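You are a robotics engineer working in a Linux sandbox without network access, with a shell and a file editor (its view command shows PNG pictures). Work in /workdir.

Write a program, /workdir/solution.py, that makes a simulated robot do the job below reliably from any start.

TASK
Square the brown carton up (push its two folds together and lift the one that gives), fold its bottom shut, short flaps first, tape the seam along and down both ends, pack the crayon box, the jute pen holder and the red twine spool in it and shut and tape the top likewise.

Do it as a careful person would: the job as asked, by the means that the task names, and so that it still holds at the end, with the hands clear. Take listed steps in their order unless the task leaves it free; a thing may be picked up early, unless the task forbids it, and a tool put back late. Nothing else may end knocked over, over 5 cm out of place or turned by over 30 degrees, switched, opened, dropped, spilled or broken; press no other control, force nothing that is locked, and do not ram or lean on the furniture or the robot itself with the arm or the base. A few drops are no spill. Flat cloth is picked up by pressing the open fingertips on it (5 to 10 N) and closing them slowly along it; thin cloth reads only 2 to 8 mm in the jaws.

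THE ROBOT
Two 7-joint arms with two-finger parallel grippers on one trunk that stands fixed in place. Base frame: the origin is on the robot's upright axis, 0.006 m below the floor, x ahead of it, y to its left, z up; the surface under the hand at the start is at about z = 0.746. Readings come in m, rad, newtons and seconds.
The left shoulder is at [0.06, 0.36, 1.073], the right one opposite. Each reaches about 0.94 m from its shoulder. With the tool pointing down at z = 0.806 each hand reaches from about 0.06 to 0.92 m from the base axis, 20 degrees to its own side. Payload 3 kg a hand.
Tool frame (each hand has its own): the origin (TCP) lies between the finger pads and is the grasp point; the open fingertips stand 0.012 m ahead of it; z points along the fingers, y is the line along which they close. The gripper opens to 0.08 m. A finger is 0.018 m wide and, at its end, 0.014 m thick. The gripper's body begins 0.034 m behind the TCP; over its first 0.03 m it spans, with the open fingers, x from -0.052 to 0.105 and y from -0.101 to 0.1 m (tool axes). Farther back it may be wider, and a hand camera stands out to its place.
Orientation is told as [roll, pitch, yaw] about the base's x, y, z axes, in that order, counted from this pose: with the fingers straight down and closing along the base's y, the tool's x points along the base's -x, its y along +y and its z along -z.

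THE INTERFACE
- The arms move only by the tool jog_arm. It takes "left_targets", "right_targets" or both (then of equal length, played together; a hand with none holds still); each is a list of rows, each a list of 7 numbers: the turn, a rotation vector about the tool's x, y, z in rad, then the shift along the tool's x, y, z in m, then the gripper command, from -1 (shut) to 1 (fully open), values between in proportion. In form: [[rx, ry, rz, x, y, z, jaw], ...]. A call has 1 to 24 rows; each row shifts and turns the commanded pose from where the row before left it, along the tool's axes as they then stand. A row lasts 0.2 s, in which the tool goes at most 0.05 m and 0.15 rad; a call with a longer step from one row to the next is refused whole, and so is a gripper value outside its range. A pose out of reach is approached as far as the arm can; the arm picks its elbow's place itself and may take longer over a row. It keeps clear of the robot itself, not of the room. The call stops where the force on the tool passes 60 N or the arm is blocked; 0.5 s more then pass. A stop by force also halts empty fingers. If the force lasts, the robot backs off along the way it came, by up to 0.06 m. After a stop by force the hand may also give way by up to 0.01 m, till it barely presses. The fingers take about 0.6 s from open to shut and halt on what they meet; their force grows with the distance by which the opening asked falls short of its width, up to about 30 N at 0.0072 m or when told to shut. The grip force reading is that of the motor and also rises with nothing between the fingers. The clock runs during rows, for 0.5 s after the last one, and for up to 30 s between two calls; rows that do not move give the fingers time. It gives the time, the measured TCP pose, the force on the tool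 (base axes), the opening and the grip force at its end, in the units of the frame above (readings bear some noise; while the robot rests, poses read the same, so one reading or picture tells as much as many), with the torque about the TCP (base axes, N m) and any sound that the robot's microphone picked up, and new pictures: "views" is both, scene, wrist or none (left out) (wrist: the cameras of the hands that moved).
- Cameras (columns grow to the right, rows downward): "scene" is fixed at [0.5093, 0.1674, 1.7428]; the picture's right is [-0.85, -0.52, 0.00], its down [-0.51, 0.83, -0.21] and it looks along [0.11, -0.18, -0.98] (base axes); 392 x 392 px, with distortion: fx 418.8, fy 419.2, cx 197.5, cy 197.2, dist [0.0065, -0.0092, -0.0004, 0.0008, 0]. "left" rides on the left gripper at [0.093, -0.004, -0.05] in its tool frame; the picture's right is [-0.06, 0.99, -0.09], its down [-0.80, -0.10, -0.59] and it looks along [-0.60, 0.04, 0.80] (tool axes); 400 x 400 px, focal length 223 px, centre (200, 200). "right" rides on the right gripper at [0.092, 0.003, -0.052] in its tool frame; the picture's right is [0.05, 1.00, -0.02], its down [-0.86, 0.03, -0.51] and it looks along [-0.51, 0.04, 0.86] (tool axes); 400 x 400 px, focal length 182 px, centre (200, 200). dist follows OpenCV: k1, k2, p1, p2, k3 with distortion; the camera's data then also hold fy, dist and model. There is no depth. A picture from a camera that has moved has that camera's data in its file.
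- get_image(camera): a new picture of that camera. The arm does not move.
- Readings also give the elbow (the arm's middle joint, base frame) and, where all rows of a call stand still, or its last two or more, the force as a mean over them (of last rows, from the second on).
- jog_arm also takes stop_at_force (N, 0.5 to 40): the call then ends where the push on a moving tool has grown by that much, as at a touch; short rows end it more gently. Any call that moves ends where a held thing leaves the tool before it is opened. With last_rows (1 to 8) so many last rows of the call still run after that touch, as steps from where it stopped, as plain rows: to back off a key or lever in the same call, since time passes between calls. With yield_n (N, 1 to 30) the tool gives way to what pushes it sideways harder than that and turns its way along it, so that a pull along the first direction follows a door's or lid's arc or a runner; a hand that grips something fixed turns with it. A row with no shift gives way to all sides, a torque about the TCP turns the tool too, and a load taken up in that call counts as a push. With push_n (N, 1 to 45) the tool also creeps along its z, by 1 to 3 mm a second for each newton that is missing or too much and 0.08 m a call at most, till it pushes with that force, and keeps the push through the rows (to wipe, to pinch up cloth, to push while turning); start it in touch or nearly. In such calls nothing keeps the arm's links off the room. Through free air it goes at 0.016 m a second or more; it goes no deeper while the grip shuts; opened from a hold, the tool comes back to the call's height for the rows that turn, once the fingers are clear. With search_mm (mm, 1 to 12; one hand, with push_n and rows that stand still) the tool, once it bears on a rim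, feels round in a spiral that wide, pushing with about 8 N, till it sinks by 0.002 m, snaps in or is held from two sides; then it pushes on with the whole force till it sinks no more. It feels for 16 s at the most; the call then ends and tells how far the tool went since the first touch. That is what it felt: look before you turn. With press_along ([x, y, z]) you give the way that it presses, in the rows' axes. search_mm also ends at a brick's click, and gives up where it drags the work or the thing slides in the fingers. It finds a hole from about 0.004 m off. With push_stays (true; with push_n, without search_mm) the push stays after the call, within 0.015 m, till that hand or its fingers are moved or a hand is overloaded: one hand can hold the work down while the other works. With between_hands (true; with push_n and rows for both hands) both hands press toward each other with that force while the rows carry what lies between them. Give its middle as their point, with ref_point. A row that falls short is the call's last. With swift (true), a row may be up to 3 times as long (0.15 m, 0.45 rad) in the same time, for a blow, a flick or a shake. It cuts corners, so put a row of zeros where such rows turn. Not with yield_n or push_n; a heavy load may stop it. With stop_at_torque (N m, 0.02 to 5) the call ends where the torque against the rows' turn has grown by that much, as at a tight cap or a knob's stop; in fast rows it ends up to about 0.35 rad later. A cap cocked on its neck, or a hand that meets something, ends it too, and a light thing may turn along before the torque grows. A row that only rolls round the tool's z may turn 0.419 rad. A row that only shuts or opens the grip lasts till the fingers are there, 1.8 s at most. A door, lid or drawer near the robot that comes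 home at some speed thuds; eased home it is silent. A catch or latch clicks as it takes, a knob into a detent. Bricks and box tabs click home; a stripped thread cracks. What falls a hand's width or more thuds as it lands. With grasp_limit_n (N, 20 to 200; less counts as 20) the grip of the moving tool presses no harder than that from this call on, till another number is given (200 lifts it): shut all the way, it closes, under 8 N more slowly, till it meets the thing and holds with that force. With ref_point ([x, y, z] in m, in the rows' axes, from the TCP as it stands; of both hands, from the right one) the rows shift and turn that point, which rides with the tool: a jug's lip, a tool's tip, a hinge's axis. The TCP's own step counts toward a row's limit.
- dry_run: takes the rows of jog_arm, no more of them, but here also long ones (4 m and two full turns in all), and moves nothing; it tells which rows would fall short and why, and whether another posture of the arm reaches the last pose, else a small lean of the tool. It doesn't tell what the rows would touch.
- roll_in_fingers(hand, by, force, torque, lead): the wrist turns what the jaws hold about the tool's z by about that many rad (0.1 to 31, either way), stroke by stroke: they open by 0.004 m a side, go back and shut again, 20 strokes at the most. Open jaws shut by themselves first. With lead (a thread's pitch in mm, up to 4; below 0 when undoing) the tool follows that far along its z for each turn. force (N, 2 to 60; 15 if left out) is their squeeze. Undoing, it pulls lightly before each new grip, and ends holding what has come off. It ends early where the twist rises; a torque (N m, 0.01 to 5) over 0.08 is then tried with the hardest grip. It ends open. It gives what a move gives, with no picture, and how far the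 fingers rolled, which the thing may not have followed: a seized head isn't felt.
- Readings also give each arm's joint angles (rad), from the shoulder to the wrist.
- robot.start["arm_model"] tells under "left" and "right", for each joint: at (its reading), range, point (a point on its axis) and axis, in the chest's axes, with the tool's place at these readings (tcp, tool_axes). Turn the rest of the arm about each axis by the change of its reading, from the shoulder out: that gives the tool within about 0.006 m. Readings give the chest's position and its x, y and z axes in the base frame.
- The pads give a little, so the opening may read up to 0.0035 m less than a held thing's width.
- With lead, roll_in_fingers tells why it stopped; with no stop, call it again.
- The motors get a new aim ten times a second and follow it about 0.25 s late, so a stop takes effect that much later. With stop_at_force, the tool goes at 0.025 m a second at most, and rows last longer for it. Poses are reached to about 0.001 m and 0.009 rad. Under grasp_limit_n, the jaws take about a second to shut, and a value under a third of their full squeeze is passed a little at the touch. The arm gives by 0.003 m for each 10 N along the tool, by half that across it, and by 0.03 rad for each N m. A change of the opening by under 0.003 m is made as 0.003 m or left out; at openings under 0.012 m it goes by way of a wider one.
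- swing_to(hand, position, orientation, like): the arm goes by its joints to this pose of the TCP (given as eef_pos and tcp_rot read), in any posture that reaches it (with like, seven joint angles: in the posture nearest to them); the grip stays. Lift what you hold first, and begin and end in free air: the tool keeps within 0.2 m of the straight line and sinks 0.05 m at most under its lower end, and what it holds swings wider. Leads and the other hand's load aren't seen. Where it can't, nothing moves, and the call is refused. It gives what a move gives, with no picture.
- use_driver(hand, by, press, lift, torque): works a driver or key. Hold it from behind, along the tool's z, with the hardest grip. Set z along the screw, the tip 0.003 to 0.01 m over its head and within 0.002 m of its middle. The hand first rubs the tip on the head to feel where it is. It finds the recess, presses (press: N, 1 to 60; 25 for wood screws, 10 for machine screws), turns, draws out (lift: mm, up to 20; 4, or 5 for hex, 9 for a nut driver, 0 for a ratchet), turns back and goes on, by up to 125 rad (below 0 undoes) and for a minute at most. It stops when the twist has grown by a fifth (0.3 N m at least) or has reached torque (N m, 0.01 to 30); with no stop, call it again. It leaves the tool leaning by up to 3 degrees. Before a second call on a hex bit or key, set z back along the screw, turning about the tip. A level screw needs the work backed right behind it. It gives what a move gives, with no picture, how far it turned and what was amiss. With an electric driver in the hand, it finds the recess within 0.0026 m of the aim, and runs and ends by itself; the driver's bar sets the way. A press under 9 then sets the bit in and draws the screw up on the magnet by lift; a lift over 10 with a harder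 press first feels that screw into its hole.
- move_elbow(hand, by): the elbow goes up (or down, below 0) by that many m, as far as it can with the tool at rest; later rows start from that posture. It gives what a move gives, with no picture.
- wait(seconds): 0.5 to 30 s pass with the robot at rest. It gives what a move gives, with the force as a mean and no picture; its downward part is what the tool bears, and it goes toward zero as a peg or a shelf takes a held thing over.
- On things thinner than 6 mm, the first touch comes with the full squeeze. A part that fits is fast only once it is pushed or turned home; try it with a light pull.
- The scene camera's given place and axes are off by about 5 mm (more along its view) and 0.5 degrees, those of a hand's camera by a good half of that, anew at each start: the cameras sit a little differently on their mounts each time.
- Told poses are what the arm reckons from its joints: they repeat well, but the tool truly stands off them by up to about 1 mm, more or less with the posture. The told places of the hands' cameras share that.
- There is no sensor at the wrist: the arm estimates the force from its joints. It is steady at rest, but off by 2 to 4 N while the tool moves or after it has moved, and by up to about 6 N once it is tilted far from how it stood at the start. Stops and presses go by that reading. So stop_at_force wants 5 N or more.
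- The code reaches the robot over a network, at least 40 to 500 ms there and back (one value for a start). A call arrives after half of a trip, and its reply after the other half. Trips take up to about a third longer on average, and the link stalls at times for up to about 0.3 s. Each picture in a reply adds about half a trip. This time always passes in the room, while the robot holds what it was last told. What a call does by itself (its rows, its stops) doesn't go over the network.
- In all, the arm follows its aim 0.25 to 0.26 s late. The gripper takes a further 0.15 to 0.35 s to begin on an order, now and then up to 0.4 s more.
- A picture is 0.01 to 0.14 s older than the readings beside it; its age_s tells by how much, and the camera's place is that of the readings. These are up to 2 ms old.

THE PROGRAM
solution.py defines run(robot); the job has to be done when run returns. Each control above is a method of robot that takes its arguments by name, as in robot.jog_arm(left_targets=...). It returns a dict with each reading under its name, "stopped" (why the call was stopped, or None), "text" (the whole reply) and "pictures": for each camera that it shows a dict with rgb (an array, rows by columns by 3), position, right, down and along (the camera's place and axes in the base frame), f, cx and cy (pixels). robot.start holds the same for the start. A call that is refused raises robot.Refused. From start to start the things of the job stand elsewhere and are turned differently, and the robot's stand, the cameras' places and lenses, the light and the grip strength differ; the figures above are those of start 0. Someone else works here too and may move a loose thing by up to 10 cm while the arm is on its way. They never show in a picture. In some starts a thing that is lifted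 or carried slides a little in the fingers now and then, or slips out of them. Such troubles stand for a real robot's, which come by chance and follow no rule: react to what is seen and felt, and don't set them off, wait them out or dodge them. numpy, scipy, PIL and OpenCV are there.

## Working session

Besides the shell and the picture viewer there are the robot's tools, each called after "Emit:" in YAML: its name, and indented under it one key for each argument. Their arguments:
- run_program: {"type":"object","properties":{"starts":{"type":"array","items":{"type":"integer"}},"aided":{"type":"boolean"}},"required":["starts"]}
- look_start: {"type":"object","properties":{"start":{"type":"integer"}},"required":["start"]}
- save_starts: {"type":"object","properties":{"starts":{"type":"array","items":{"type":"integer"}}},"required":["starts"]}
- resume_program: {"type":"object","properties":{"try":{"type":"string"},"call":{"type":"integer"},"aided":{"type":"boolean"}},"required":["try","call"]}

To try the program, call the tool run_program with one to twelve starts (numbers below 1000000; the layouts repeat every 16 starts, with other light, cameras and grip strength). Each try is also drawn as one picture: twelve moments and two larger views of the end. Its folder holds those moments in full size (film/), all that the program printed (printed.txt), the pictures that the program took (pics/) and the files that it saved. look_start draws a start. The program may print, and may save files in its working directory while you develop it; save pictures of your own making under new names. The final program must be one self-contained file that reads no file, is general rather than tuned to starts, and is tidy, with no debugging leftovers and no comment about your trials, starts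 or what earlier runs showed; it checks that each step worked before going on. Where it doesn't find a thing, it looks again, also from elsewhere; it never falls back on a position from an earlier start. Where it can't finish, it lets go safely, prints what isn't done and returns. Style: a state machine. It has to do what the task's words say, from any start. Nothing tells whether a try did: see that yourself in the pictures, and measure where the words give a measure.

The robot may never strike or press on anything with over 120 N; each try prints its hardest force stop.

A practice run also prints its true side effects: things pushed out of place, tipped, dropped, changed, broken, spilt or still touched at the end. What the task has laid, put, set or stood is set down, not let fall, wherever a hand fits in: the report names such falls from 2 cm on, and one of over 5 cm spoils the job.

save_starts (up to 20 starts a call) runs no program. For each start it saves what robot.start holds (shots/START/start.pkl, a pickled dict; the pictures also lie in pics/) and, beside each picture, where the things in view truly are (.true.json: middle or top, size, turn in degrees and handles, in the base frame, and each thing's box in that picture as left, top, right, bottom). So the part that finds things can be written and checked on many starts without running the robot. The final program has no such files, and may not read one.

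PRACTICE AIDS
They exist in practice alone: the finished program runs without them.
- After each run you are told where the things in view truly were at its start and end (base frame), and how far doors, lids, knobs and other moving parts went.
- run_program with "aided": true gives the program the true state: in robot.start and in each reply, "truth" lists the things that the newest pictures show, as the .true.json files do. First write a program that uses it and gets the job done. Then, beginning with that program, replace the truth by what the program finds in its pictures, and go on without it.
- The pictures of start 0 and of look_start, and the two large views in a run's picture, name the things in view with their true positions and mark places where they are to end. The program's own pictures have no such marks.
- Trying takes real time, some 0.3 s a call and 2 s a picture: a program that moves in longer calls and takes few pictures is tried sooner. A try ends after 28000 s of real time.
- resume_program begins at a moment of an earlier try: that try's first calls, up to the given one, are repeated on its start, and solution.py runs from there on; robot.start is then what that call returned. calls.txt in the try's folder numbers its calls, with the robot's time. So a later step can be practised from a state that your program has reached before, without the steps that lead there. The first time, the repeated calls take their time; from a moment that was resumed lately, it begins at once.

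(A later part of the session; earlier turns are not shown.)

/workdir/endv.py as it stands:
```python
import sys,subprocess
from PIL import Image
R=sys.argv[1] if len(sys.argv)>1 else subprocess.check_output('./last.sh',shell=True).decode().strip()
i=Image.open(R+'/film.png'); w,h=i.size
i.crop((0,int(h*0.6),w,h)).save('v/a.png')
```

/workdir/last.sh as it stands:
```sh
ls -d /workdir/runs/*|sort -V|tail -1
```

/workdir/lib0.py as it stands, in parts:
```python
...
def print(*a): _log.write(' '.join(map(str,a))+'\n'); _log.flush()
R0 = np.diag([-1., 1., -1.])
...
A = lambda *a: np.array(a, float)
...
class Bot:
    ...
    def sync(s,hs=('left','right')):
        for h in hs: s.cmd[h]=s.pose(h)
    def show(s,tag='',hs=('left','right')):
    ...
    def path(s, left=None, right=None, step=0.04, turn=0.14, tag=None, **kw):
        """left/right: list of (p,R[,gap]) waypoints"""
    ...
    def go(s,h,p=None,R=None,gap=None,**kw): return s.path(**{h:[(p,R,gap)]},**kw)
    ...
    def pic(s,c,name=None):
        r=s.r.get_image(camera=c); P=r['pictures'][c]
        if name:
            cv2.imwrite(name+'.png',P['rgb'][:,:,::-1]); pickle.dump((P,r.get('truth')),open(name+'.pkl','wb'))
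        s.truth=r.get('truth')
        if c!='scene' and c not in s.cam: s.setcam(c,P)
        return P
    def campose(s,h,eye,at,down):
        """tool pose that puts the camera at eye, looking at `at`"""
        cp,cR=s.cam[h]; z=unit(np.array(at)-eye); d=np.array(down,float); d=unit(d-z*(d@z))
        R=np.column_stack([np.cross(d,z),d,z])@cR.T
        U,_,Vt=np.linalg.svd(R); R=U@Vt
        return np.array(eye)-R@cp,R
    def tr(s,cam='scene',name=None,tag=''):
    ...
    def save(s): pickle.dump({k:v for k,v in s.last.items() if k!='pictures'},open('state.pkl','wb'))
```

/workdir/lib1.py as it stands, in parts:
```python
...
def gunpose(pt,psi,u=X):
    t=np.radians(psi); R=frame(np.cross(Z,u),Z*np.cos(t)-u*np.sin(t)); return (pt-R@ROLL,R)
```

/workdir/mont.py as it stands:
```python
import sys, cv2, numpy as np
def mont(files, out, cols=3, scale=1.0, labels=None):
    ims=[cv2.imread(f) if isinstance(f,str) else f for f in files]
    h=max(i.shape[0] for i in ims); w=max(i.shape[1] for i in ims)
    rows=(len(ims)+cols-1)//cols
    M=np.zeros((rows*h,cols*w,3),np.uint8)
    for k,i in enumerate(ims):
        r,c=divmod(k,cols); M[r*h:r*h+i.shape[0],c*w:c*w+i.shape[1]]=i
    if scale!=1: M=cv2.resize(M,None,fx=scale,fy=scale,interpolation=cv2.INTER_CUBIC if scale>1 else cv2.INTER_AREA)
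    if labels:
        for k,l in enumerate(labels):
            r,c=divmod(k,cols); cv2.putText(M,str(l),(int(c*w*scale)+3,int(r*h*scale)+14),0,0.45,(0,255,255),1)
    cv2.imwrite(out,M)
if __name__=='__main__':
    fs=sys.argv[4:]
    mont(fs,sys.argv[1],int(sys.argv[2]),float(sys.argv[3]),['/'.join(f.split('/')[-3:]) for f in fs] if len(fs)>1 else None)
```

View /workdir/v/a.png

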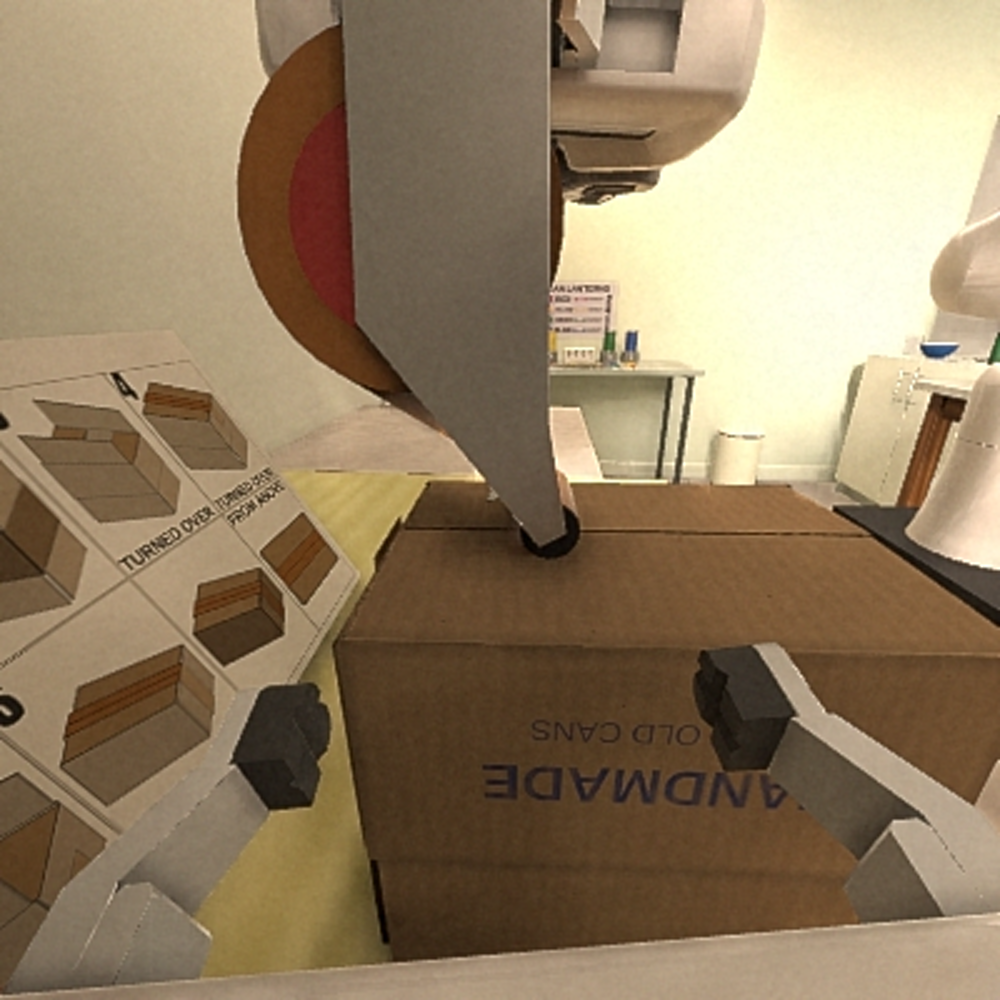

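```bash
cd /workdir && cat > e1.py <<'E'
def run(robot):
    b=Bot(robot); zt=0.747; b.names=('brown carton','red tape gun',); b.verbose=0
    c=A(0.603,0.027,0.931); b.show('start'); b.pic('left')
    b.path(left=[(A(0.55,0.25,1.05),R0),b.campose('left',c+A(0.13,0.16,0.09),c+A(0.08,0,0.0),-Z)],tag='look')
    b.pic('left','l0')
    b.path(left=[b.campose('left',c+A(0.07,0.13,0.05),c+A(0.06,0,0.04),-Z)],tag='look')
    b.pic('left','l1')
E
cat lib0.py lib1.py e1.py > solution.py
```

```text
(no output)
```

Emit:
resume_program:
  try: "028_start1"
  call: 65

```text
start 1: the program ran to its end; ended at 166 s after 5 calls; force stops 0; side effects: carton back is still touched; tape gun is still touched; picture: runs/030_start1/film.png
truly, at the start (base frame, m): brown carton middle [0.614, 0.016, 0.749], turned -86.0 degrees; crayon box middle [0.757, 0.284, 0.76], turned -97.0 degrees; brown carton inside top [0.567, 0.013, 0.825], turned -86.0 degrees; jute pen holder middle [0.503, 0.285, 0.783], turned 88.0 degrees; red twine spool middle [0.667, 0.366, 0.768], turned -141.0 degrees; brown carton back bottom flap middle [0.534, -0.14, 0.758], turned to 0.0 degrees (shut 90.0, open 0.0); brown carton front bottom flap middle [0.523, 0.01, 0.749], turned to 0.0 degrees (shut 90.0, open 0.0); brown carton left bottom flap middle [0.524, 0.045, 0.755], turned to 0.0 degrees (shut 90.0, open 0.0); brown carton right bottom flap middle [0.54, -0.174, 0.751], turned to -0.0 degrees (shut 90.0, open 0.0); brown carton back wall middle [0.625, -0.133, 0.758], turned to 178.0 degrees (shut 90.0, open 0.0); brown carton left wall middle [0.611, 0.051, 0.755], turned to 2.0 degrees (shut 90.0, open 0.0); brown carton right wall middle [0.627, -0.168, 0.751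], turned to 2.0 degrees (shut 90.0, open 0.0); brown carton back top flap middle [0.716, -0.127, 0.758], turned to 0.0 degrees (shut 90.0, open 0.0); brown carton front top flap middle [0.705, 0.023, 0.749], turned to 0.0 degrees (shut 90.0, open 0.0); brown carton left top flap middle [0.699, 0.058, 0.755], turned to 0.0 degrees (shut 90.0, open 0.0); brown carton right top flap middle [0.714, -0.162, 0.751], turned to -0.0 degrees (shut 90.0, open 0.0)
truly, at the end (base frame, m): brown carton middle [0.59, -0.098, 0.876], turned 4.0 degrees; brown carton inside top [0.584, -0.021, 0.923], turned 4.0 degrees; jute pen holder middle [0.503, 0.285, 0.783], turned 88.0 degrees; red tape gun middle [0.683, 0.029, 1.089], turned 5.0 degrees; brown carton right bottom flap middle [0.658, -0.016, 0.925], turned to 89.6 degrees (shut 90.0, open 0.0); brown carton back bottom flap middle [0.582, 0.017, 0.93], turned to 88.0 degrees (shut 90.0, open 0.0); brown carton back wall middle [0.579, 0.056, 0.876], turned to 90.3 degrees (shut 90.0, open 0.0); brown carton right wall middle [0.696, -0.013, 0.876], turned to 89.7 degrees (shut 90.0, open 0.0); brown carton front bottom flap middle [0.587, -0.06, 0.931], turned to 87.7 degrees (shut 90.0, open 0.0); brown carton right top flap middle [0.696, -0.013, 0.789], turned to -0.0 degrees (shut 90.0, open 0.0); brown carton left bottom flap middle [0.511, -0.027, 0.926], turned to 89.6 degrees (shut 90.0, open 0.0); brown carton left wall middle [0.473, -0.029, 0.876], turned to 89.7 degrees (shut 90.0, open 0.0); brown carton front top flap middle [0.59, -0.096, 0.785], turned to 3.3 degrees (shut 90.0, open 0.0); brown carton left top flap middle [0.473, -0.029, 0.789], turned to 0.0 degrees (shut 90.0, open 0.0); carton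 leaflet middle [0.928, -0.021, 0.88], turned -90.0 degrees
truly, parts that move: brown carton back bottom flap turns from 90 (shut) to 0 (open) degrees: 0 at the start, 0 to 88 on the way, 88 at the end; brown carton front bottom flap turns from 90 (shut) to 0 (open) degrees: 0 at the start, 0 to 87.7 on the way, 87.7 at the end; brown carton left bottom flap turns from 90 (shut) to 0 (open) degrees: 0 at the start, 0 to 89.6 on the way, 89.6 at the end; brown carton right bottom flap turns from 90 (shut) to 0 (open) degrees: -0 at the start, -0 to 89.6 on the way, 89.6 at the end; brown carton back wall turns from 90 (shut) to 0 (open) degrees: 178 at the start, 90.3 to 178 on the way, 90.3 at the end; brown carton left wall turns from 90 (shut) to 0 (open) degrees: 2 at the start, 2 to 89.7 on the way, 89.7 at the end; brown carton right wall turns from 90 (shut) to 0 (open) degrees: 2 at the start, 2 to 89.7 on the way, 89.7 at the end; brown carton back top flap turns from 90 (shut) to 0 (open) degrees: 0 at the start, -1.7 to 0.4 on the way, -1.7 at the end
```

```bash
cd /workdir && D=$(./last.sh); cat $D/log.txt | cut -c1-300; python3 mont.py v/a.png 2 2 $D/l0.png $D/l1.png
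```

```text
[start] t=158  | l 533,28,995 e=0,0,0 r=0 F=0,-1,-1 g=80 | r 664,28,1130 e=0,0,0 r=0 F=-1,-1,-4 g=22 ['heard: snap, rip']
[look] t=163  | l 715,133,936 e=1,0,0 r=0 F=2,0,3 g=80 
[look] t=165  | l 665,71,928 e=0,0,1 r=1 F=2,1,6 g=80 
```

View /workdir/v/a.png

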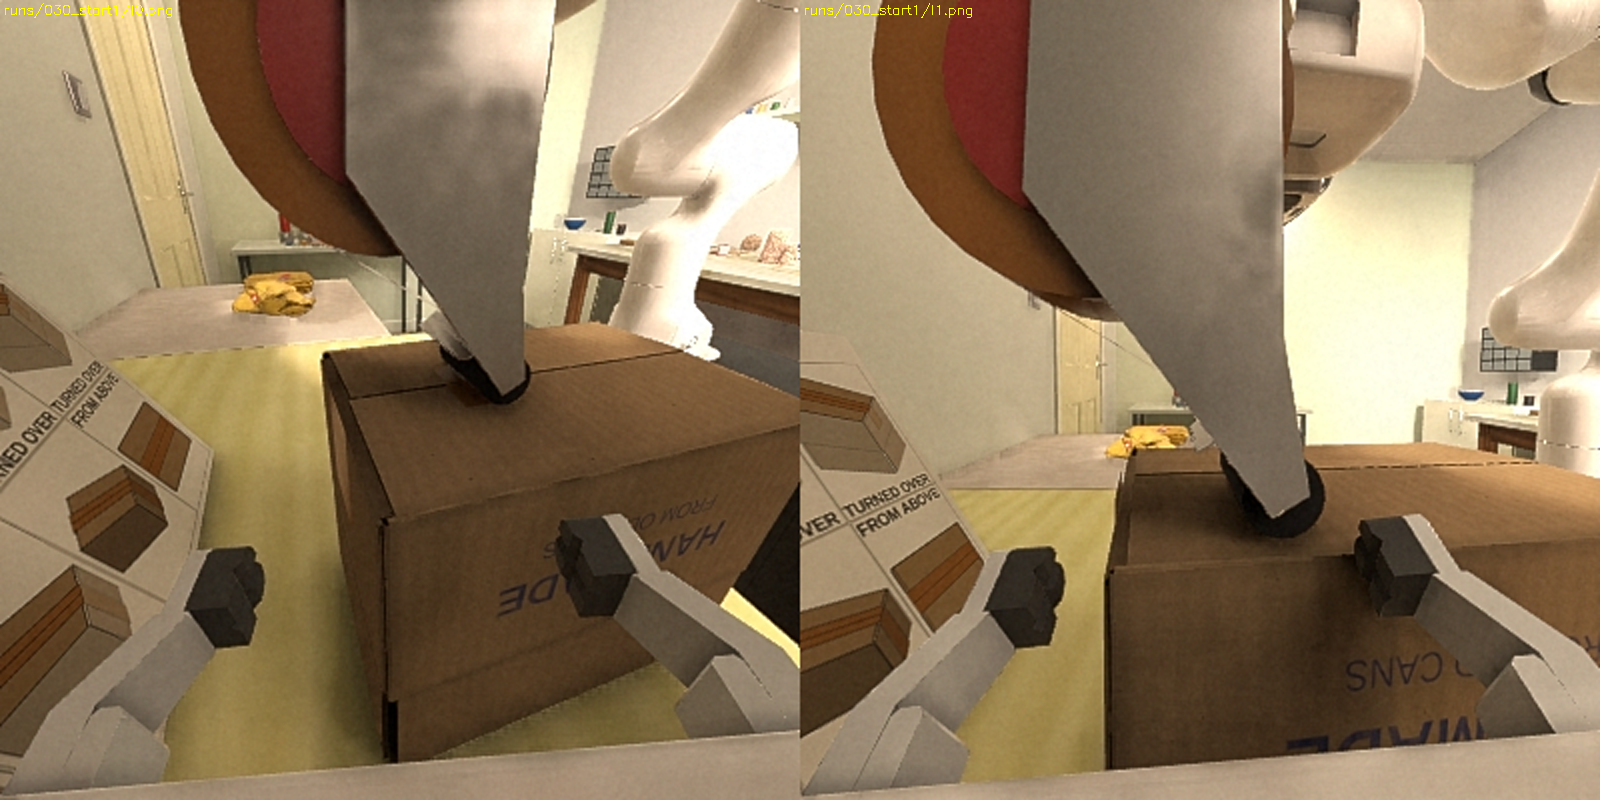

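```bash
cd /workdir
cat > e1.py <<'E'
def run(robot):
    b=Bot(robot); zt=0.747; b.names=('brown carton','red tape gun',); b.verbose=0; b.pic('left')
    c=A(0.603,0.027,0.931); b.show('start',['right'])
    def G(*L,**k):
        b.path(right=[gunpose(c+A(x,0,z),p) for x,z,p in L],tag=str(L[-1]),**k); print('      tq',b.last['right_wrist_torque'])
    G((0.118,0.004,-20),(0.116,0.008,-20),(0.110,0.009,-20),step=0.003)
    G((0.104,0.005,-15),step=0.003)
    G((0.08,0.005,0),step=0.005)
    G((0.0,0.005,0),step=0.008); b.tr(None)
    b.path(left=[(b.cmd['left'][0]+Z*0.06,None),(A(0.5,0.25,1.05),R0),b.campose('left',c+A(0.0,0.22,0.12),c+A(0.0,0,0.0),-Z)],tag='look')
    b.pic('left','l0'); b.tr(None)
    G((-0.09,0.005,10),step=0.008); b.pic('left','l1'); b.tr(None)
    b.save()
E
cat lib0.py lib1.py e1.py > solution.py
```

```text
(no output)
```

Emit:
resume_program:
  try: "027_start1"
  call: 57
  aided: true

```text
start 1: the program ran to its end; ended at 165 s after 9 calls; force stops 0; side effects: tape gun is still touched; picture: runs/031_start1/film.png
truly, at the start (base frame, m): brown carton middle [0.614, 0.016, 0.749], turned -86.0 degrees; crayon box middle [0.757, 0.284, 0.76], turned -97.0 degrees; brown carton inside top [0.567, 0.013, 0.825], turned -86.0 degrees; jute pen holder middle [0.503, 0.285, 0.783], turned 88.0 degrees; red twine spool middle [0.667, 0.366, 0.768], turned -141.0 degrees; brown carton back bottom flap middle [0.534, -0.14, 0.758], turned to 0.0 degrees (shut 90.0, open 0.0); brown carton front bottom flap middle [0.523, 0.01, 0.749], turned to 0.0 degrees (shut 90.0, open 0.0); brown carton left bottom flap middle [0.524, 0.045, 0.755], turned to 0.0 degrees (shut 90.0, open 0.0); brown carton right bottom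 flap middle [0.54, -0.174, 0.751], turned to -0.0 degrees (shut 90.0, open 0.0); brown carton back wall middle [0.625, -0.133, 0.758], turned to 178.0 degrees (shut 90.0, open 0.0); brown carton left wall middle [0.611, 0.051, 0.755], turned to 2.0 degrees (shut 90.0, open 0.0); brown carton right wall middle [0.627, -0.168, 0.751], turned to 2.0 degrees (shut 90.0, open 0.0); brown carton back top flap middle [0.716, -0.127, 0.758], turned to 0.0 degrees (shut 90.0, open 0.0); brown carton front top flap middle [0.705, 0.023, 0.749], turned to 0.0 degrees (shut 90.0, open 0.0); brown carton left top flap middle [0.699, 0.058, 0.755], turned to 0.0 degrees (shut 90.0, open 0.0); brown carton right top flap middle [0.714, -0.162, 0.751], turned to -0.0 degrees (shut 90.0, open 0.0)
truly, at the end (base frame, m): brown carton middle [0.602, -0.05, 0.876], turned 0.0 degrees; crayon box middle [0.757, 0.284, 0.76], turned -97.0 degrees; brown carton inside top [0.602, 0.027, 0.923], turned 0.0 degrees; red tape gun middle [0.561, 0.03, 1.091], turned 3.0 degrees; brown carton back wall middle [0.603, 0.104, 0.876], turned to 90.7 degrees (shut 90.0, open 0.0); brown carton back bottom flap middle [0.603, 0.066, 0.929], turned to 90.3 degrees (shut 90.0, open 0.0); brown carton left bottom flap middle [0.529, 0.026, 0.925], turned to 90.0 degrees (shut 90.0, open 0.0); brown carton right bottom flap middle [0.676, 0.028, 0.925], turned to 90.0 degrees (shut 90.0, open 0.0); brown carton back top flap middle [0.603, 0.104, 0.785], turned to 0.2 degrees (shut 90.0, open 0.0); brown carton front bottom flap middle [0.602, -0.012, 0.929], turned to 90.3 degrees (shut 90.0, open 0.0); brown carton left wall middle [0.491, 0.026, 0.876], turned to 89.3 degrees (shut 90.0, open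 0.0); brown carton right wall middle [0.714, 0.028, 0.876], turned to 89.3 degrees (shut 90.0, open 0.0); brown carton left top flap middle [0.491, 0.026, 0.789], turned to 0.0 degrees (shut 90.0, open 0.0); brown carton right top flap middle [0.714, 0.027, 0.789], turned to -0.0 degrees (shut 90.0, open 0.0); brown carton front top flap middle [0.602, -0.049, 0.785], turned to 1.2 degrees (shut 90.0, open 0.0); carton leaflet middle [0.928, -0.021, 0.88], turned -90.0 degrees
truly, parts that move: brown carton back bottom flap turns from 90 (shut) to 0 (open) degrees: 0 at the start, 0 to 90.3 on the way, 90.3 at the end; brown carton front bottom flap turns from 90 (shut) to 0 (open) degrees: 0 at the start, 0 to 90.3 on the way, 90.3 at the end; brown carton left bottom flap turns from 90 (shut) to 0 (open) degrees: 0 at the start, 0 to 90 on the way, 90 at the end; brown carton right bottom flap turns from 90 (shut) to 0 (open) degrees: -0 at the start, -0 to 90 on the way, 90 at the end; brown carton back wall turns from 90 (shut) to 0 (open) degrees: 178 at the start, 90.6 to 178 on the way, 90.7 at the end; brown carton left wall turns from 90 (shut) to 0 (open) degrees: 2 at the start, 2 to 89.3 on the way, 89.3 at the end; brown carton right wall turns from 90 (shut) to 0 (open) degrees: 2 at the start, 2 to 89.4 on the way, 89.3 at the end; brown carton back top flap turns from 90 (shut) to 0 (open) degrees: 0 at the start, 0 to 0.2 on the way, 0.2 at the end
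```

```bash
cd /workdir && D=$(./last.sh); cat $D/log.txt | cut -c1-300; python3 mont.py v/a.png 2 1.6 $D/l0.png $D/l1.png
```

```text
[start] t=143  | r 818,27,1085 e=0,0,0 r=0 F=4,0,-8 g=22 ['heard: rip, rip']
[(0.11, 0.009, -20)] t=146  | r 810,28,1101 e=0,1,0 r=2 F=2,0,-6 g=22 ['heard: rip']
      tq [0.39, -0.11, 0.07]
[(0.104, 0.005, -15)] t=148  | r 790,28,1107 e=0,1,3 r=3 F=3,0,1 g=22 
      tq [0.37, 0.38, 0.17]
[(0.08, 0.005, 0)] t=152  | r 720,27,1124 e=1,0,4 r=2 F=1,-1,-1 g=22 ['heard: rip']
      tq [0.37, 0.12, 0.02]
[(0.0, 0.005, 0)] t=154  | r 660,27,1125 e=21,0,5 r=2 F=4,0,2 g=22 ['heard: rip']
      tq [0.37, 0.13, 0.25]
 T  BB=90 FB=90 LB=90 RB=90 FT=1 LW=89 RW=89 carton:602,-50,876 yaw 0.0 tilt 90 pe gun:676,29,1082 yaw 170.0 tilt 90
[look] t=160  | l 600,192,957 e=-1,2,-8 r=1 F=2,1,1 g=80 
 T  BB=90 FB=90 LB=90 RB=90 FT=1 LW=89 RW=89 carton:602,-50,876 yaw 0.0 tilt 90 pe gun:676,29,1082 yaw 173.0 tilt 90
[(-0.09, 0.005, 10)] t=164  | r 538,28,1129 e=22,1,6 r=2 F=1,-1,-6 g=22 ['heard: rip, rip']
      tq [0.35, -0.12, -0.03]
 T  BB=90 FB=90 LB=90 RB=90 FT=1 LW=89 RW=89 carton:602,-50,876 yaw 0.0 tilt 90 pe gun:561,30,1091 yaw 3.0 tilt 90
```

View /workdir/v/a.png

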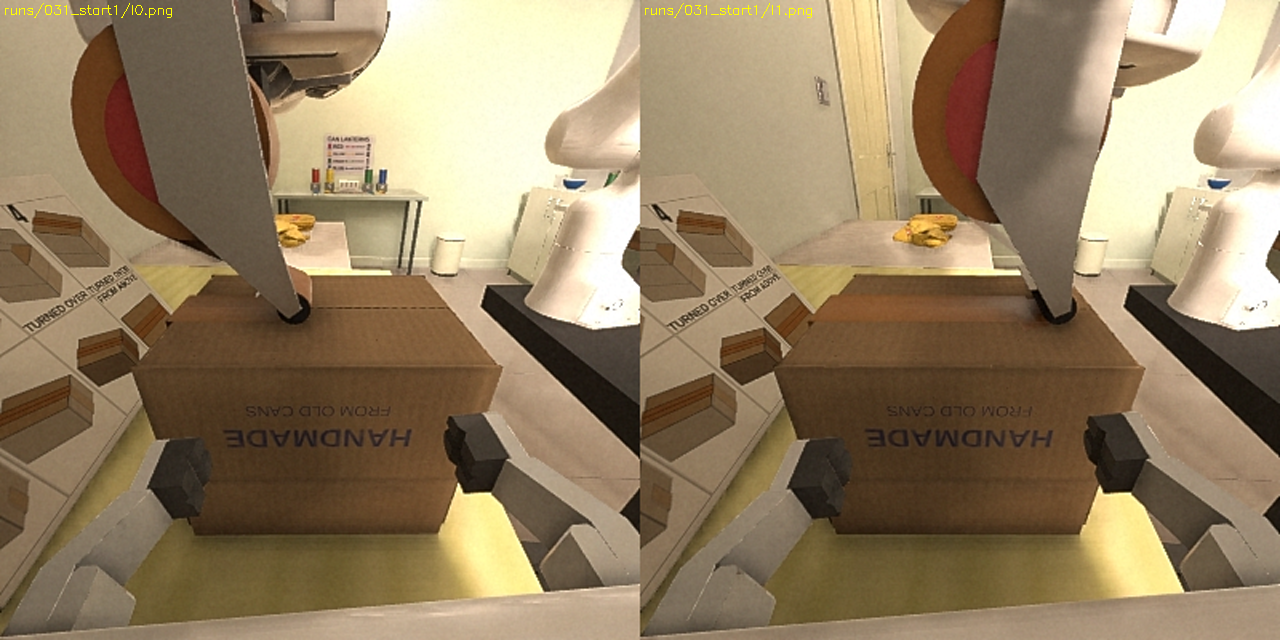

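```bash
cd /workdir
cat > e1.py <<'E'
def run(robot):
    b=Bot(robot); zt=0.747; b.names=('brown carton','red tape gun',); b.verbose=0; b.pic('left')
    c=A(0.603,0.027,0.931); b.show('start',['right'])
    def G(*L,**k):
        b.path(right=[gunpose(c+A(x,0,z),p) for x,z,p in L],tag=str(L[-1]),**k); print('      tq',b.last['right_wrist_torque'])
    G((0.118,-0.055,-20),step=0.004)
    G((0.118,-0.005,-20),step=0.006)
    G((0.118,0.004,-20),(0.116,0.008,-20),(0.110,0.009,-20),(0.104,0.006,-15),step=0.003)
    G((0.08,0.007,0),(0.04,0.007,0),step=0.005)
    b.path(left=[(b.cmd['left'][0]+Z*0.06,None),(A(0.55,0.25,1.05),R0)],tag='away'); b.sync(['left'])
    G((-0.095,0.007,10),step=0.008); b.tr(None)
    b.verbose=1
    G((-0.10,0.007,55),step=0.008); b.tr(None)
    b.verbose=0
    h=c+X*0.06
    b.path(left=[(h+Z*0.12+Y*0.15,R0),(h+Z*0.05,R0)]); b.go('left',h+Z*0.004,step=0.006,tag='hold'); b.tr(None)
    G((-0.112,0.007,55),(-0.117,0.004,58),(-0.119,-0.002,60),step=0.003)
    G((-0.120,-0.055,65),step=0.006); b.tr(None)
    b.save()
    for p in (55,45,40,35):
        G((-0.120,-0.055,p),step=0.006)
    G((-0.120,-0.065,35),step=0.003)
    for x in (-0.135,-0.15,-0.17,-0.2):
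        G((x,-0.055,35),step=0.006)
    b.tr(None)
E
cat lib0.py lib1.py e1.py > solution.py
```

```text
(no output)
```

Emit:
resume_program:
  try: "027_start1"
  call: 55
  aided: true

```text
start 1: the program ran to its end; ended at 191 s after 21 calls; force stops 0; side effects: carton back bottom is still touched; carton front bottom is still touched; tape gun is still touched; picture: runs/032_start1/film.png
truly, at the start (base frame, m): brown carton middle [0.614, 0.016, 0.749], turned -86.0 degrees; crayon box middle [0.757, 0.284, 0.76], turned -97.0 degrees; brown carton inside top [0.567, 0.013, 0.825], turned -86.0 degrees; jute pen holder middle [0.503, 0.285, 0.783], turned 88.0 degrees; red twine spool middle [0.667, 0.366, 0.768], turned -141.0 degrees; brown carton back bottom flap middle [0.534, -0.14, 0.758], turned to 0.0 degrees (shut 90.0, open 0.0); brown carton front bottom flap middle [0.523, 0.01, 0.749], turned to 0.0 degrees (shut 90.0, open 0.0); brown carton left bottom flap middle [0.524, 0.045, 0.755], turned to 0.0 degrees (shut 90.0, open 0.0); brown carton right bottom flap middle [0.54, -0.174, 0.751], turned to -0.0 degrees (shut 90.0, open 0.0); brown carton back wall middle [0.625, -0.133, 0.758], turned to 178.0 degrees (shut 90.0, open 0.0); brown carton left wall middle [0.611, 0.051, 0.755], turned to 2.0 degrees (shut 90.0, open 0.0); brown carton right wall middle [0.627, -0.168, 0.751], turned to 2.0 degrees (shut 90.0, open 0.0); brown carton back top flap middle [0.716, -0.127, 0.758], turned to 0.0 degrees (shut 90.0, open 0.0); brown carton front top flap middle [0.705, 0.023, 0.749], turned to 0.0 degrees (shut 90.0, open 0.0); brown carton left top flap middle [0.699, 0.058, 0.755], turned to 0.0 degrees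 (shut 90.0, open 0.0); brown carton right top flap middle [0.714, -0.162, 0.751], turned to -0.0 degrees (shut 90.0, open 0.0)
truly, at the end (base frame, m): brown carton middle [0.604, -0.05, 0.876], turned 0.0 degrees; crayon box middle [0.757, 0.284, 0.76], turned -97.0 degrees; brown carton inside top [0.604, 0.027, 0.923], turned 0.0 degrees; jute pen holder middle [0.503, 0.285, 0.783], turned 88.0 degrees; red twine spool middle [0.667, 0.366, 0.768], turned -141.0 degrees; brown carton right bottom flap middle [0.678, 0.028, 0.925], turned to 90.0 degrees (shut 90.0, open 0.0); red tape gun middle [0.362, 0.027, 1.028], turned -2.0 degrees; brown carton front bottom flap middle [0.604, -0.012, 0.929], turned to 90.3 degrees (shut 90.0, open 0.0); brown carton back bottom flap middle [0.605, 0.066, 0.929], turned to 90.3 degrees (shut 90.0, open 0.0); brown carton right wall middle [0.716, 0.028, 0.876], turned to 89.3 degrees (shut 90.0, open 0.0); brown carton back wall middle [0.605, 0.104, 0.876], turned to 90.7 degrees (shut 90.0, open 0.0); brown carton left bottom flap middle [0.531, 0.026, 0.925], turned to 90.0 degrees (shut 90.0, open 0.0); brown carton right top flap middle [0.716, 0.028, 0.789], turned to -0.0 degrees (shut 90.0, open 0.0); brown carton left wall middle [0.492, 0.026, 0.876], turned to 89.3 degrees (shut 90.0, open 0.0); brown carton front top flap middle [0.604, -0.049, 0.785], turned to 1.2 degrees (shut 90.0, open 0.0); brown carton left top flap middle [0.492, 0.026, 0.789], turned to 0.0 degrees (shut 90.0, open 0.0)
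truly, parts that move: brown carton back bottom flap turns from 90 (shut) to 0 (open) degrees: 0 at the start, 0 to 90.3 on the way, 90.3 at the end; brown carton front bottom flap turns from 90 (shut) to 0 (open) degrees: 0 at the start, 0 to 90.3 on the way, 90.3 at the end; brown carton left bottom flap turns from 90 (shut) to 0 (open) degrees: 0 at the start, 0 to 90 on the way, 90 at the end; brown carton right bottom flap turns from 90 (shut) to 0 (open) degrees: -0 at the start, -0 to 90 on the way, 90 at the end; brown carton back wall turns from 90 (shut) to 0 (open) degrees: 178 at the start, 90.6 to 178 on the way, 90.7 at the end; brown carton left wall turns from 90 (shut) to 0 (open) degrees: 2 at the start, 2 to 89.4 on the way, 89.3 at the end; brown carton right wall turns from 90 (shut) to 0 (open) degrees: 2 at the start, 2 to 89.3 on the way, 89.3 at the end; brown carton back top flap turns from 90 (shut) to 0 (open) degrees: 0 at the start, 0 to 0.5 on the way, 0 at the end
```

```bash
cd /workdir && D=$(./last.sh); cat $D/log.txt | cut -c1-300; python3 endv.py
```

```text
[start] t=139  | r 838,28,1036 e=0,0,0 r=0 F=0,-2,-6 g=22 
[(0.118, -0.055, -20)] t=141  | r 819,26,1036 e=2,-1,0 r=1 F=5,-1,-6 g=22 
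      tq [0.51, -0.78, 0.05]
[(0.118, -0.005, -20)] t=144  | r 819,26,1086 e=1,-1,0 r=1 F=5,-1,-9 g=22 ['heard: rip, rip']
      tq [0.66, -0.73, -0.06]
[(0.104, 0.006, -15)] t=147  | r 790,28,1109 e=0,1,3 r=1 F=0,1,0 g=22 ['heard: rip']
      tq [0.61, 0.37, -0.16]
[(0.04, 0.007, 0)] t=153  | r 680,27,1125 e=1,0,3 r=1 F=3,-2,1 g=22 ['heard: rip, rip']
      tq [0.43, 0.04, 0.12]
[away] t=155  | l 550,251,1043 e=0,1,-7 r=0 F=1,0,1 g=80 
[(-0.095, 0.007, 10)] t=160  | r 512,27,1128 e=1,0,3 r=0 F=1,-1,2 g=22 ['heard: rip, rip, rip, rip']
      tq [0.42, -0.17, -0.01]
 T  BB=90 FB=90 LB=90 RB=90 FT=1 LW=89 RW=89 carton:602,-49,876 yaw 0.0 tilt 90 pe gun:535,28,1091 yaw 0.0 tilt 90
[(-0.1, 0.007, 55)] t=164  | r 373,26,1074 e=0,-1,1 r=0 F=1,-2,-3 g=22 T=[0.28, -0.26, -0.05] q=[-1.59  0.33  2.21  2.65  1.98  0.99 -0.48] ['heard: rip, rip, rip']
      tq [0.28, -0.26, -0.05]
 T  BB=90 FB=90 LB=90 RB=90 LW=89 RW=89 carton:602,-49,876 yaw 0.0 tilt 90 pe gun:415,28,1065 yaw 0.0 tilt 90
[hold] t=169  | l 663,26,943 e=0,-1,8 r=1 F=-3,2,17 g=80 
 T  BB=90 FB=90 LB=90 RB=90 FT=2 LW=89 RW=89 carton:602,-51,876 yaw 0.0 tilt 90 pe gun:414,28,1065 yaw 0.0 tilt 90
[(-0.119, -0.002, 60)] t=173  | r 342,26,1054 e=0,-1,2 r=0 F=0,-1,-6 g=22 
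      tq [0.34, 0.1, 0.07]
[(-0.12, -0.055, 65)] t=176  | r 331,26,988 e=0,-1,2 r=0 F=0,-1,-4 g=22 
      tq [0.23, 0.08, 0.08]
 T  BB=90 FB=90 LB=90 RB=90 FT=1 LW=89 RW=89 carton:604,-50,876 yaw 0.0 tilt 90 pe gun:371,26,987 yaw -1.0 tilt 89
[(-0.12, -0.055, 55)] t=178  | r 353,26,1013 e=0,-1,2 r=0 F=-3,0,-7 g=22 
      tq [0.3, 0.13, -0.41]
[(-0.12, -0.055, 45)] t=180  | r 378,26,1033 e=-1,-1,2 r=0 F=-3,-1,-10 g=22 
      tq [0.45, 0.19, -0.32]
[(-0.12, -0.055, 40)] t=181  | r 392,26,1042 e=0,-1,2 r=1 F=-4,-1,-7 g=22 ['heard: snap']
      tq [0.18, 0.34, -0.29]
[(-0.12, -0.055, 35)] t=183  | r 405,26,1049 e=-2,-1,2 r=1 F=-8,-3,-6 g=22 
      tq [0.23, 0.7, -0.57]
[(-0.12, -0.065, 35)] t=184  | r 405,27,1042 e=-2,0,4 r=1 F=-9,-2,1 g=22 
      tq [0.34, 0.57, 0.21]
[(-0.135, -0.055, 35)] t=186  | r 393,26,1050 e=1,-1,2 r=0 F=0,0,-9 g=22 
      tq [0.67, 0.15, -0.09]
[(-0.15, -0.055, 35)] t=187  | r 377,26,1050 e=0,-1,2 r=0 F=1,0,-6 g=22 
      tq [0.31, 0.1, -0.05]
[(-0.17, -0.055, 35)] t=189  | r 357,26,1050 e=0,-1,2 r=0 F=2,-1,-7 g=22 
      tq [0.49, 0.06, 0.16]
[(-0.2, -0.055, 35)] t=191  | r 327,26,1050 e=0,-1,3 r=0 F=0,-2,-6 g=22 
      tq [0.36, 0.02, -0.11]
 T  BB=90 FB=90 LB=90 RB=90 FT=1 LW=89 RW=89 carton:604,-50,876 yaw 0.0 tilt 90 pe gun:362,27,1029 yaw -2.0 tilt 89
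```

View /workdir/v/a.png

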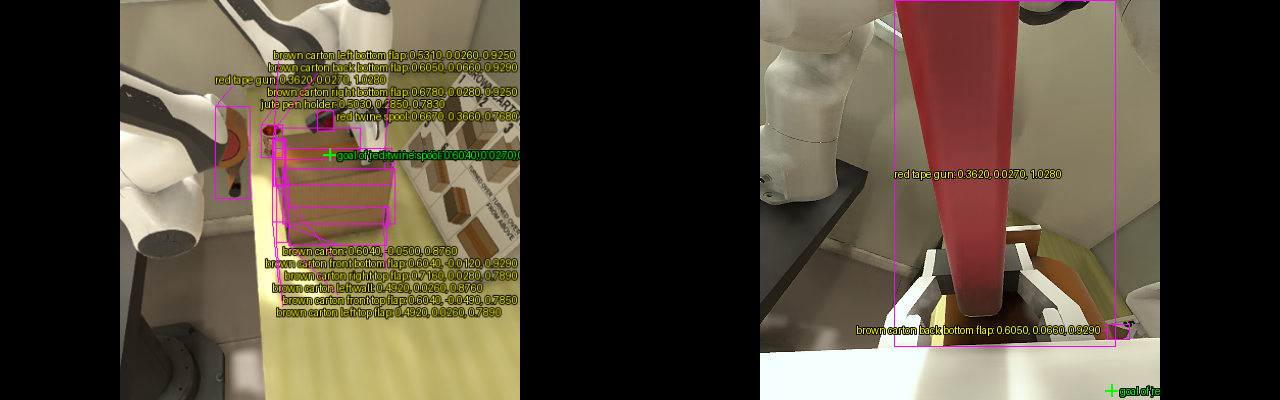

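```bash
cd /workdir && cp e1.py e_tape2.py
cat > e1.py <<'E'
def run(robot):
    b=Bot(robot); zt=0.747; b.pic('left')
    c=A(0.603,0.027,0.931)
    b.path(right=[gunpose(A(0.42,-0.3,1.0),10)],left=[(b.cmd['left'][0]+Z*0.08,None)])
    b.path(left=[(A(0.45,0.3,1.05),R0),b.campose('left',c+A(-0.22,0.17,0.08),c+A(-0.11,0,-0.02),-Z)],tag='look')
    b.pic('left','l0')
    b.path(left=[(A(0.55,0.3,1.05),R0),b.campose('left',c+A(0.2,0.17,0.08),c+A(0.11,0,-0.02),-Z)],tag='look')
    b.pic('left','l1')
    b.path(left=[(A(0.6,0.2,1.1),R0),b.campose('left',A(0.72,0.0,1.1),A(0.93,-0.02,0.88),-Z)],tag='look')
    b.pic('left','l2')
E
cat lib0.py lib1.py e1.py > solution.py; tail -1 runs/032_start1/calls.txt
```

```text
76 190.6 s jog_arm
```

Emit:
resume_program:
  try: "032_start1"
  call: 76

```text
start 1: the program ran to its end; ended at 219 s after 11 calls; force stops 0; side effects: carton back bottom is still touched; carton front bottom is still touched; tape gun is still touched; picture: runs/033_start1/film.png
truly, at the start (base frame, m): brown carton middle [0.614, 0.016, 0.749], turned -86.0 degrees; crayon box middle [0.757, 0.284, 0.76], turned -97.0 degrees; brown carton inside top [0.567, 0.013, 0.825], turned -86.0 degrees; jute pen holder middle [0.503, 0.285, 0.783], turned 88.0 degrees; red twine spool middle [0.667, 0.366, 0.768], turned -141.0 degrees; brown carton back bottom flap middle [0.534, -0.14, 0.758], turned to 0.0 degrees (shut 90.0, open 0.0); brown carton front bottom flap middle [0.523, 0.01, 0.749], turned to 0.0 degrees (shut 90.0, open 0.0); brown carton left bottom flap middle [0.524, 0.045, 0.755], turned to 0.0 degrees (shut 90.0, open 0.0); brown carton right bottom flap middle [0.54, -0.174, 0.751], turned to -0.0 degrees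 (shut 90.0, open 0.0); brown carton back wall middle [0.625, -0.133, 0.758], turned to 178.0 degrees (shut 90.0, open 0.0); brown carton left wall middle [0.611, 0.051, 0.755], turned to 2.0 degrees (shut 90.0, open 0.0); brown carton right wall middle [0.627, -0.168, 0.751], turned to 2.0 degrees (shut 90.0, open 0.0); brown carton back top flap middle [0.716, -0.127, 0.758], turned to 0.0 degrees (shut 90.0, open 0.0); brown carton front top flap middle [0.705, 0.023, 0.749], turned to 0.0 degrees (shut 90.0, open 0.0); brown carton left top flap middle [0.699, 0.058, 0.755], turned to 0.0 degrees (shut 90.0, open 0.0); brown carton right top flap middle [0.714, -0.162, 0.751], turned to -0.0 degrees (shut 90.0, open 0.0)
truly, at the end (base frame, m): brown carton middle [0.604, -0.048, 0.876], turned 0.0 degrees; crayon box middle [0.757, 0.284, 0.76], turned -97.0 degrees; jute pen holder middle [0.503, 0.285, 0.783], turned 88.0 degrees; brown carton right bottom flap middle [0.678, 0.029, 0.925], turned to 90.0 degrees (shut 90.0, open 0.0); red tape gun middle [0.446, -0.299, 1.153], turned -6.0 degrees; brown carton front bottom flap middle [0.603, -0.01, 0.929], turned to 90.3 degrees (shut 90.0, open 0.0); brown carton back bottom flap middle [0.604, 0.067, 0.929], turned to 90.3 degrees (shut 90.0, open 0.0); brown carton right wall middle [0.716, 0.029, 0.876], turned to 89.3 degrees (shut 90.0, open 0.0); brown carton right top flap middle [0.716, 0.029, 0.789], turned to -0.0 degrees (shut 90.0, open 0.0); brown carton left wall middle [0.492, 0.028, 0.876], turned to 89.3 degrees (shut 90.0, open 0.0); brown carton front top flap middle [0.604, -0.048, 0.785], turned to -0.1 degrees (shut 90.0, open 0.0); carton leaflet middle [0.928, -0.021, 0.88],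 turned -90.0 degrees
truly, parts that move: brown carton back bottom flap turns from 90 (shut) to 0 (open) degrees: 0 at the start, 0 to 90.3 on the way, 90.3 at the end; brown carton front bottom flap turns from 90 (shut) to 0 (open) degrees: 0 at the start, 0 to 90.3 on the way, 90.3 at the end; brown carton left bottom flap turns from 90 (shut) to 0 (open) degrees: 0 at the start, 0 to 90 on the way, 90 at the end; brown carton right bottom flap turns from 90 (shut) to 0 (open) degrees: -0 at the start, -0 to 90 on the way, 90 at the end; brown carton back wall turns from 90 (shut) to 0 (open) degrees: 178 at the start, 90.6 to 178 on the way, 90.7 at the end; brown carton left wall turns from 90 (shut) to 0 (open) degrees: 2 at the start, 2 to 89.3 on the way, 89.3 at the end; brown carton right wall turns from 90 (shut) to 0 (open) degrees: 2 at the start, 2 to 89.3 on the way, 89.3 at the end; brown carton back top flap turns from 90 (shut) to 0 (open) degrees: 0 at the start, 0 to 1.4 on the way, 1.4 at the end
```

```bash
cd /workdir && D=$(./last.sh); cat $D/log.txt | cut -c1-300; python3 mont.py v/a.png 3 1.5 $D/l0.png $D/l1.png $D/l2.png
```

```text
[look] t=201  | l 412,146,922 e=-2,1,-6 r=1 F=1,0,2 g=80 
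[look] t=209  | l 734,174,938 e=-40,28,11 r=18 F=2,-1,3 g=80 
[look] t=219  | l 669,19,982 e=-79,24,-20 r=18 F=-6,0,11 g=80 
```

View /workdir/v/a.png

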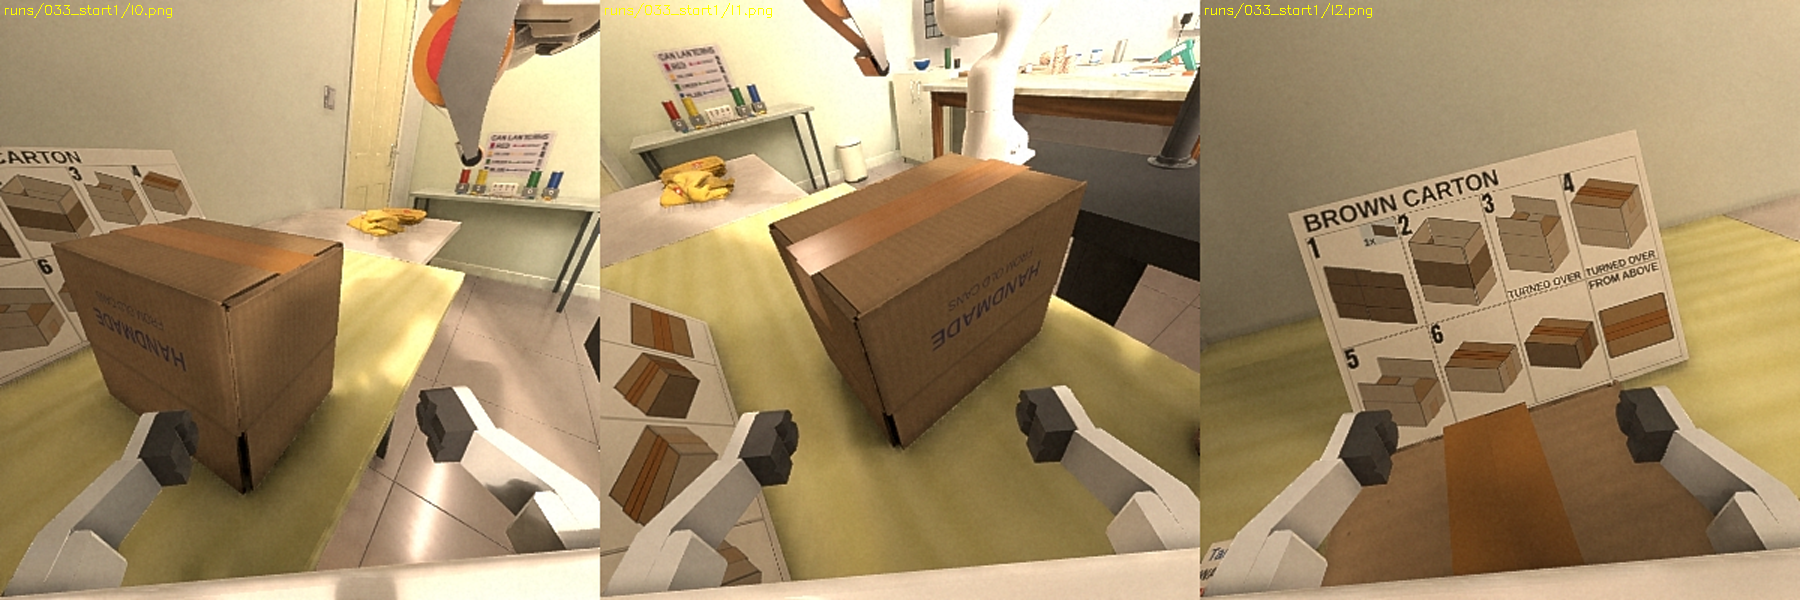

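```bash
cd /workdir && sed -n 60,70p runs/032_start1/calls.txt; cat > e1.py <<'E'
def run(robot):
    b=Bot(robot); zt=0.747; b.names=('brown carton','red tape gun',); b.verbose=0; b.pic('left')
    c=A(0.603,0.027,0.931); b.cmd['right']=gunpose(c+A(-0.10,0,0.007),55); b.show('start',['right'])
    def G(*L,**k):
        b.path(right=[gunpose(c+A(x,0,z),p) for x,z,p in L],tag=str(L[-1]),**k); print('      tq',b.last['right_wrist_torque'])
    b.go('left',b.cmd['left'][0]-Z*0.004)
    G((-0.110,0.005,55),(-0.114,0.002,58),(-0.115,-0.004,60),step=0.003)
    G((-0.115,-0.055,65),step=0.006); b.tr(None)
    b.save()
    for p in (55,45,40):
        G((-0.115,-0.055,p),step=0.006)
    for x in (-0.135,-0.15,-0.17,-0.2):
        G((x,-0.055,40),step=0.006)
    b.tr(None)
    b.path(right=[gunpose(A(0.42,-0.3,1.0),10)],left=[(b.cmd['left'][0]+Z*0.08,None)],tag='away'); b.sync()
    b.path(left=[(A(0.45,0.3,1.05),R0),b.campose('left',c+A(-0.22,0.17,0.08),c+A(-0.11,0,-0.02),-Z)],tag='look')
    b.pic('left','l0')
E
cat lib0.py lib1.py e1.py > solution.py
```

```text
60 152.6 s jog_arm
61 155.1 s jog_arm
62 160.0 s jog_arm
63 164.5 s jog_arm
64 167.0 s jog_arm
65 169.3 s jog_arm
66 173.1 s jog_arm
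67 176.2 s jog_arm
68 178.2 s jog_arm
69 180.1 s jog_arm
70 181.4 s jog_arm
```

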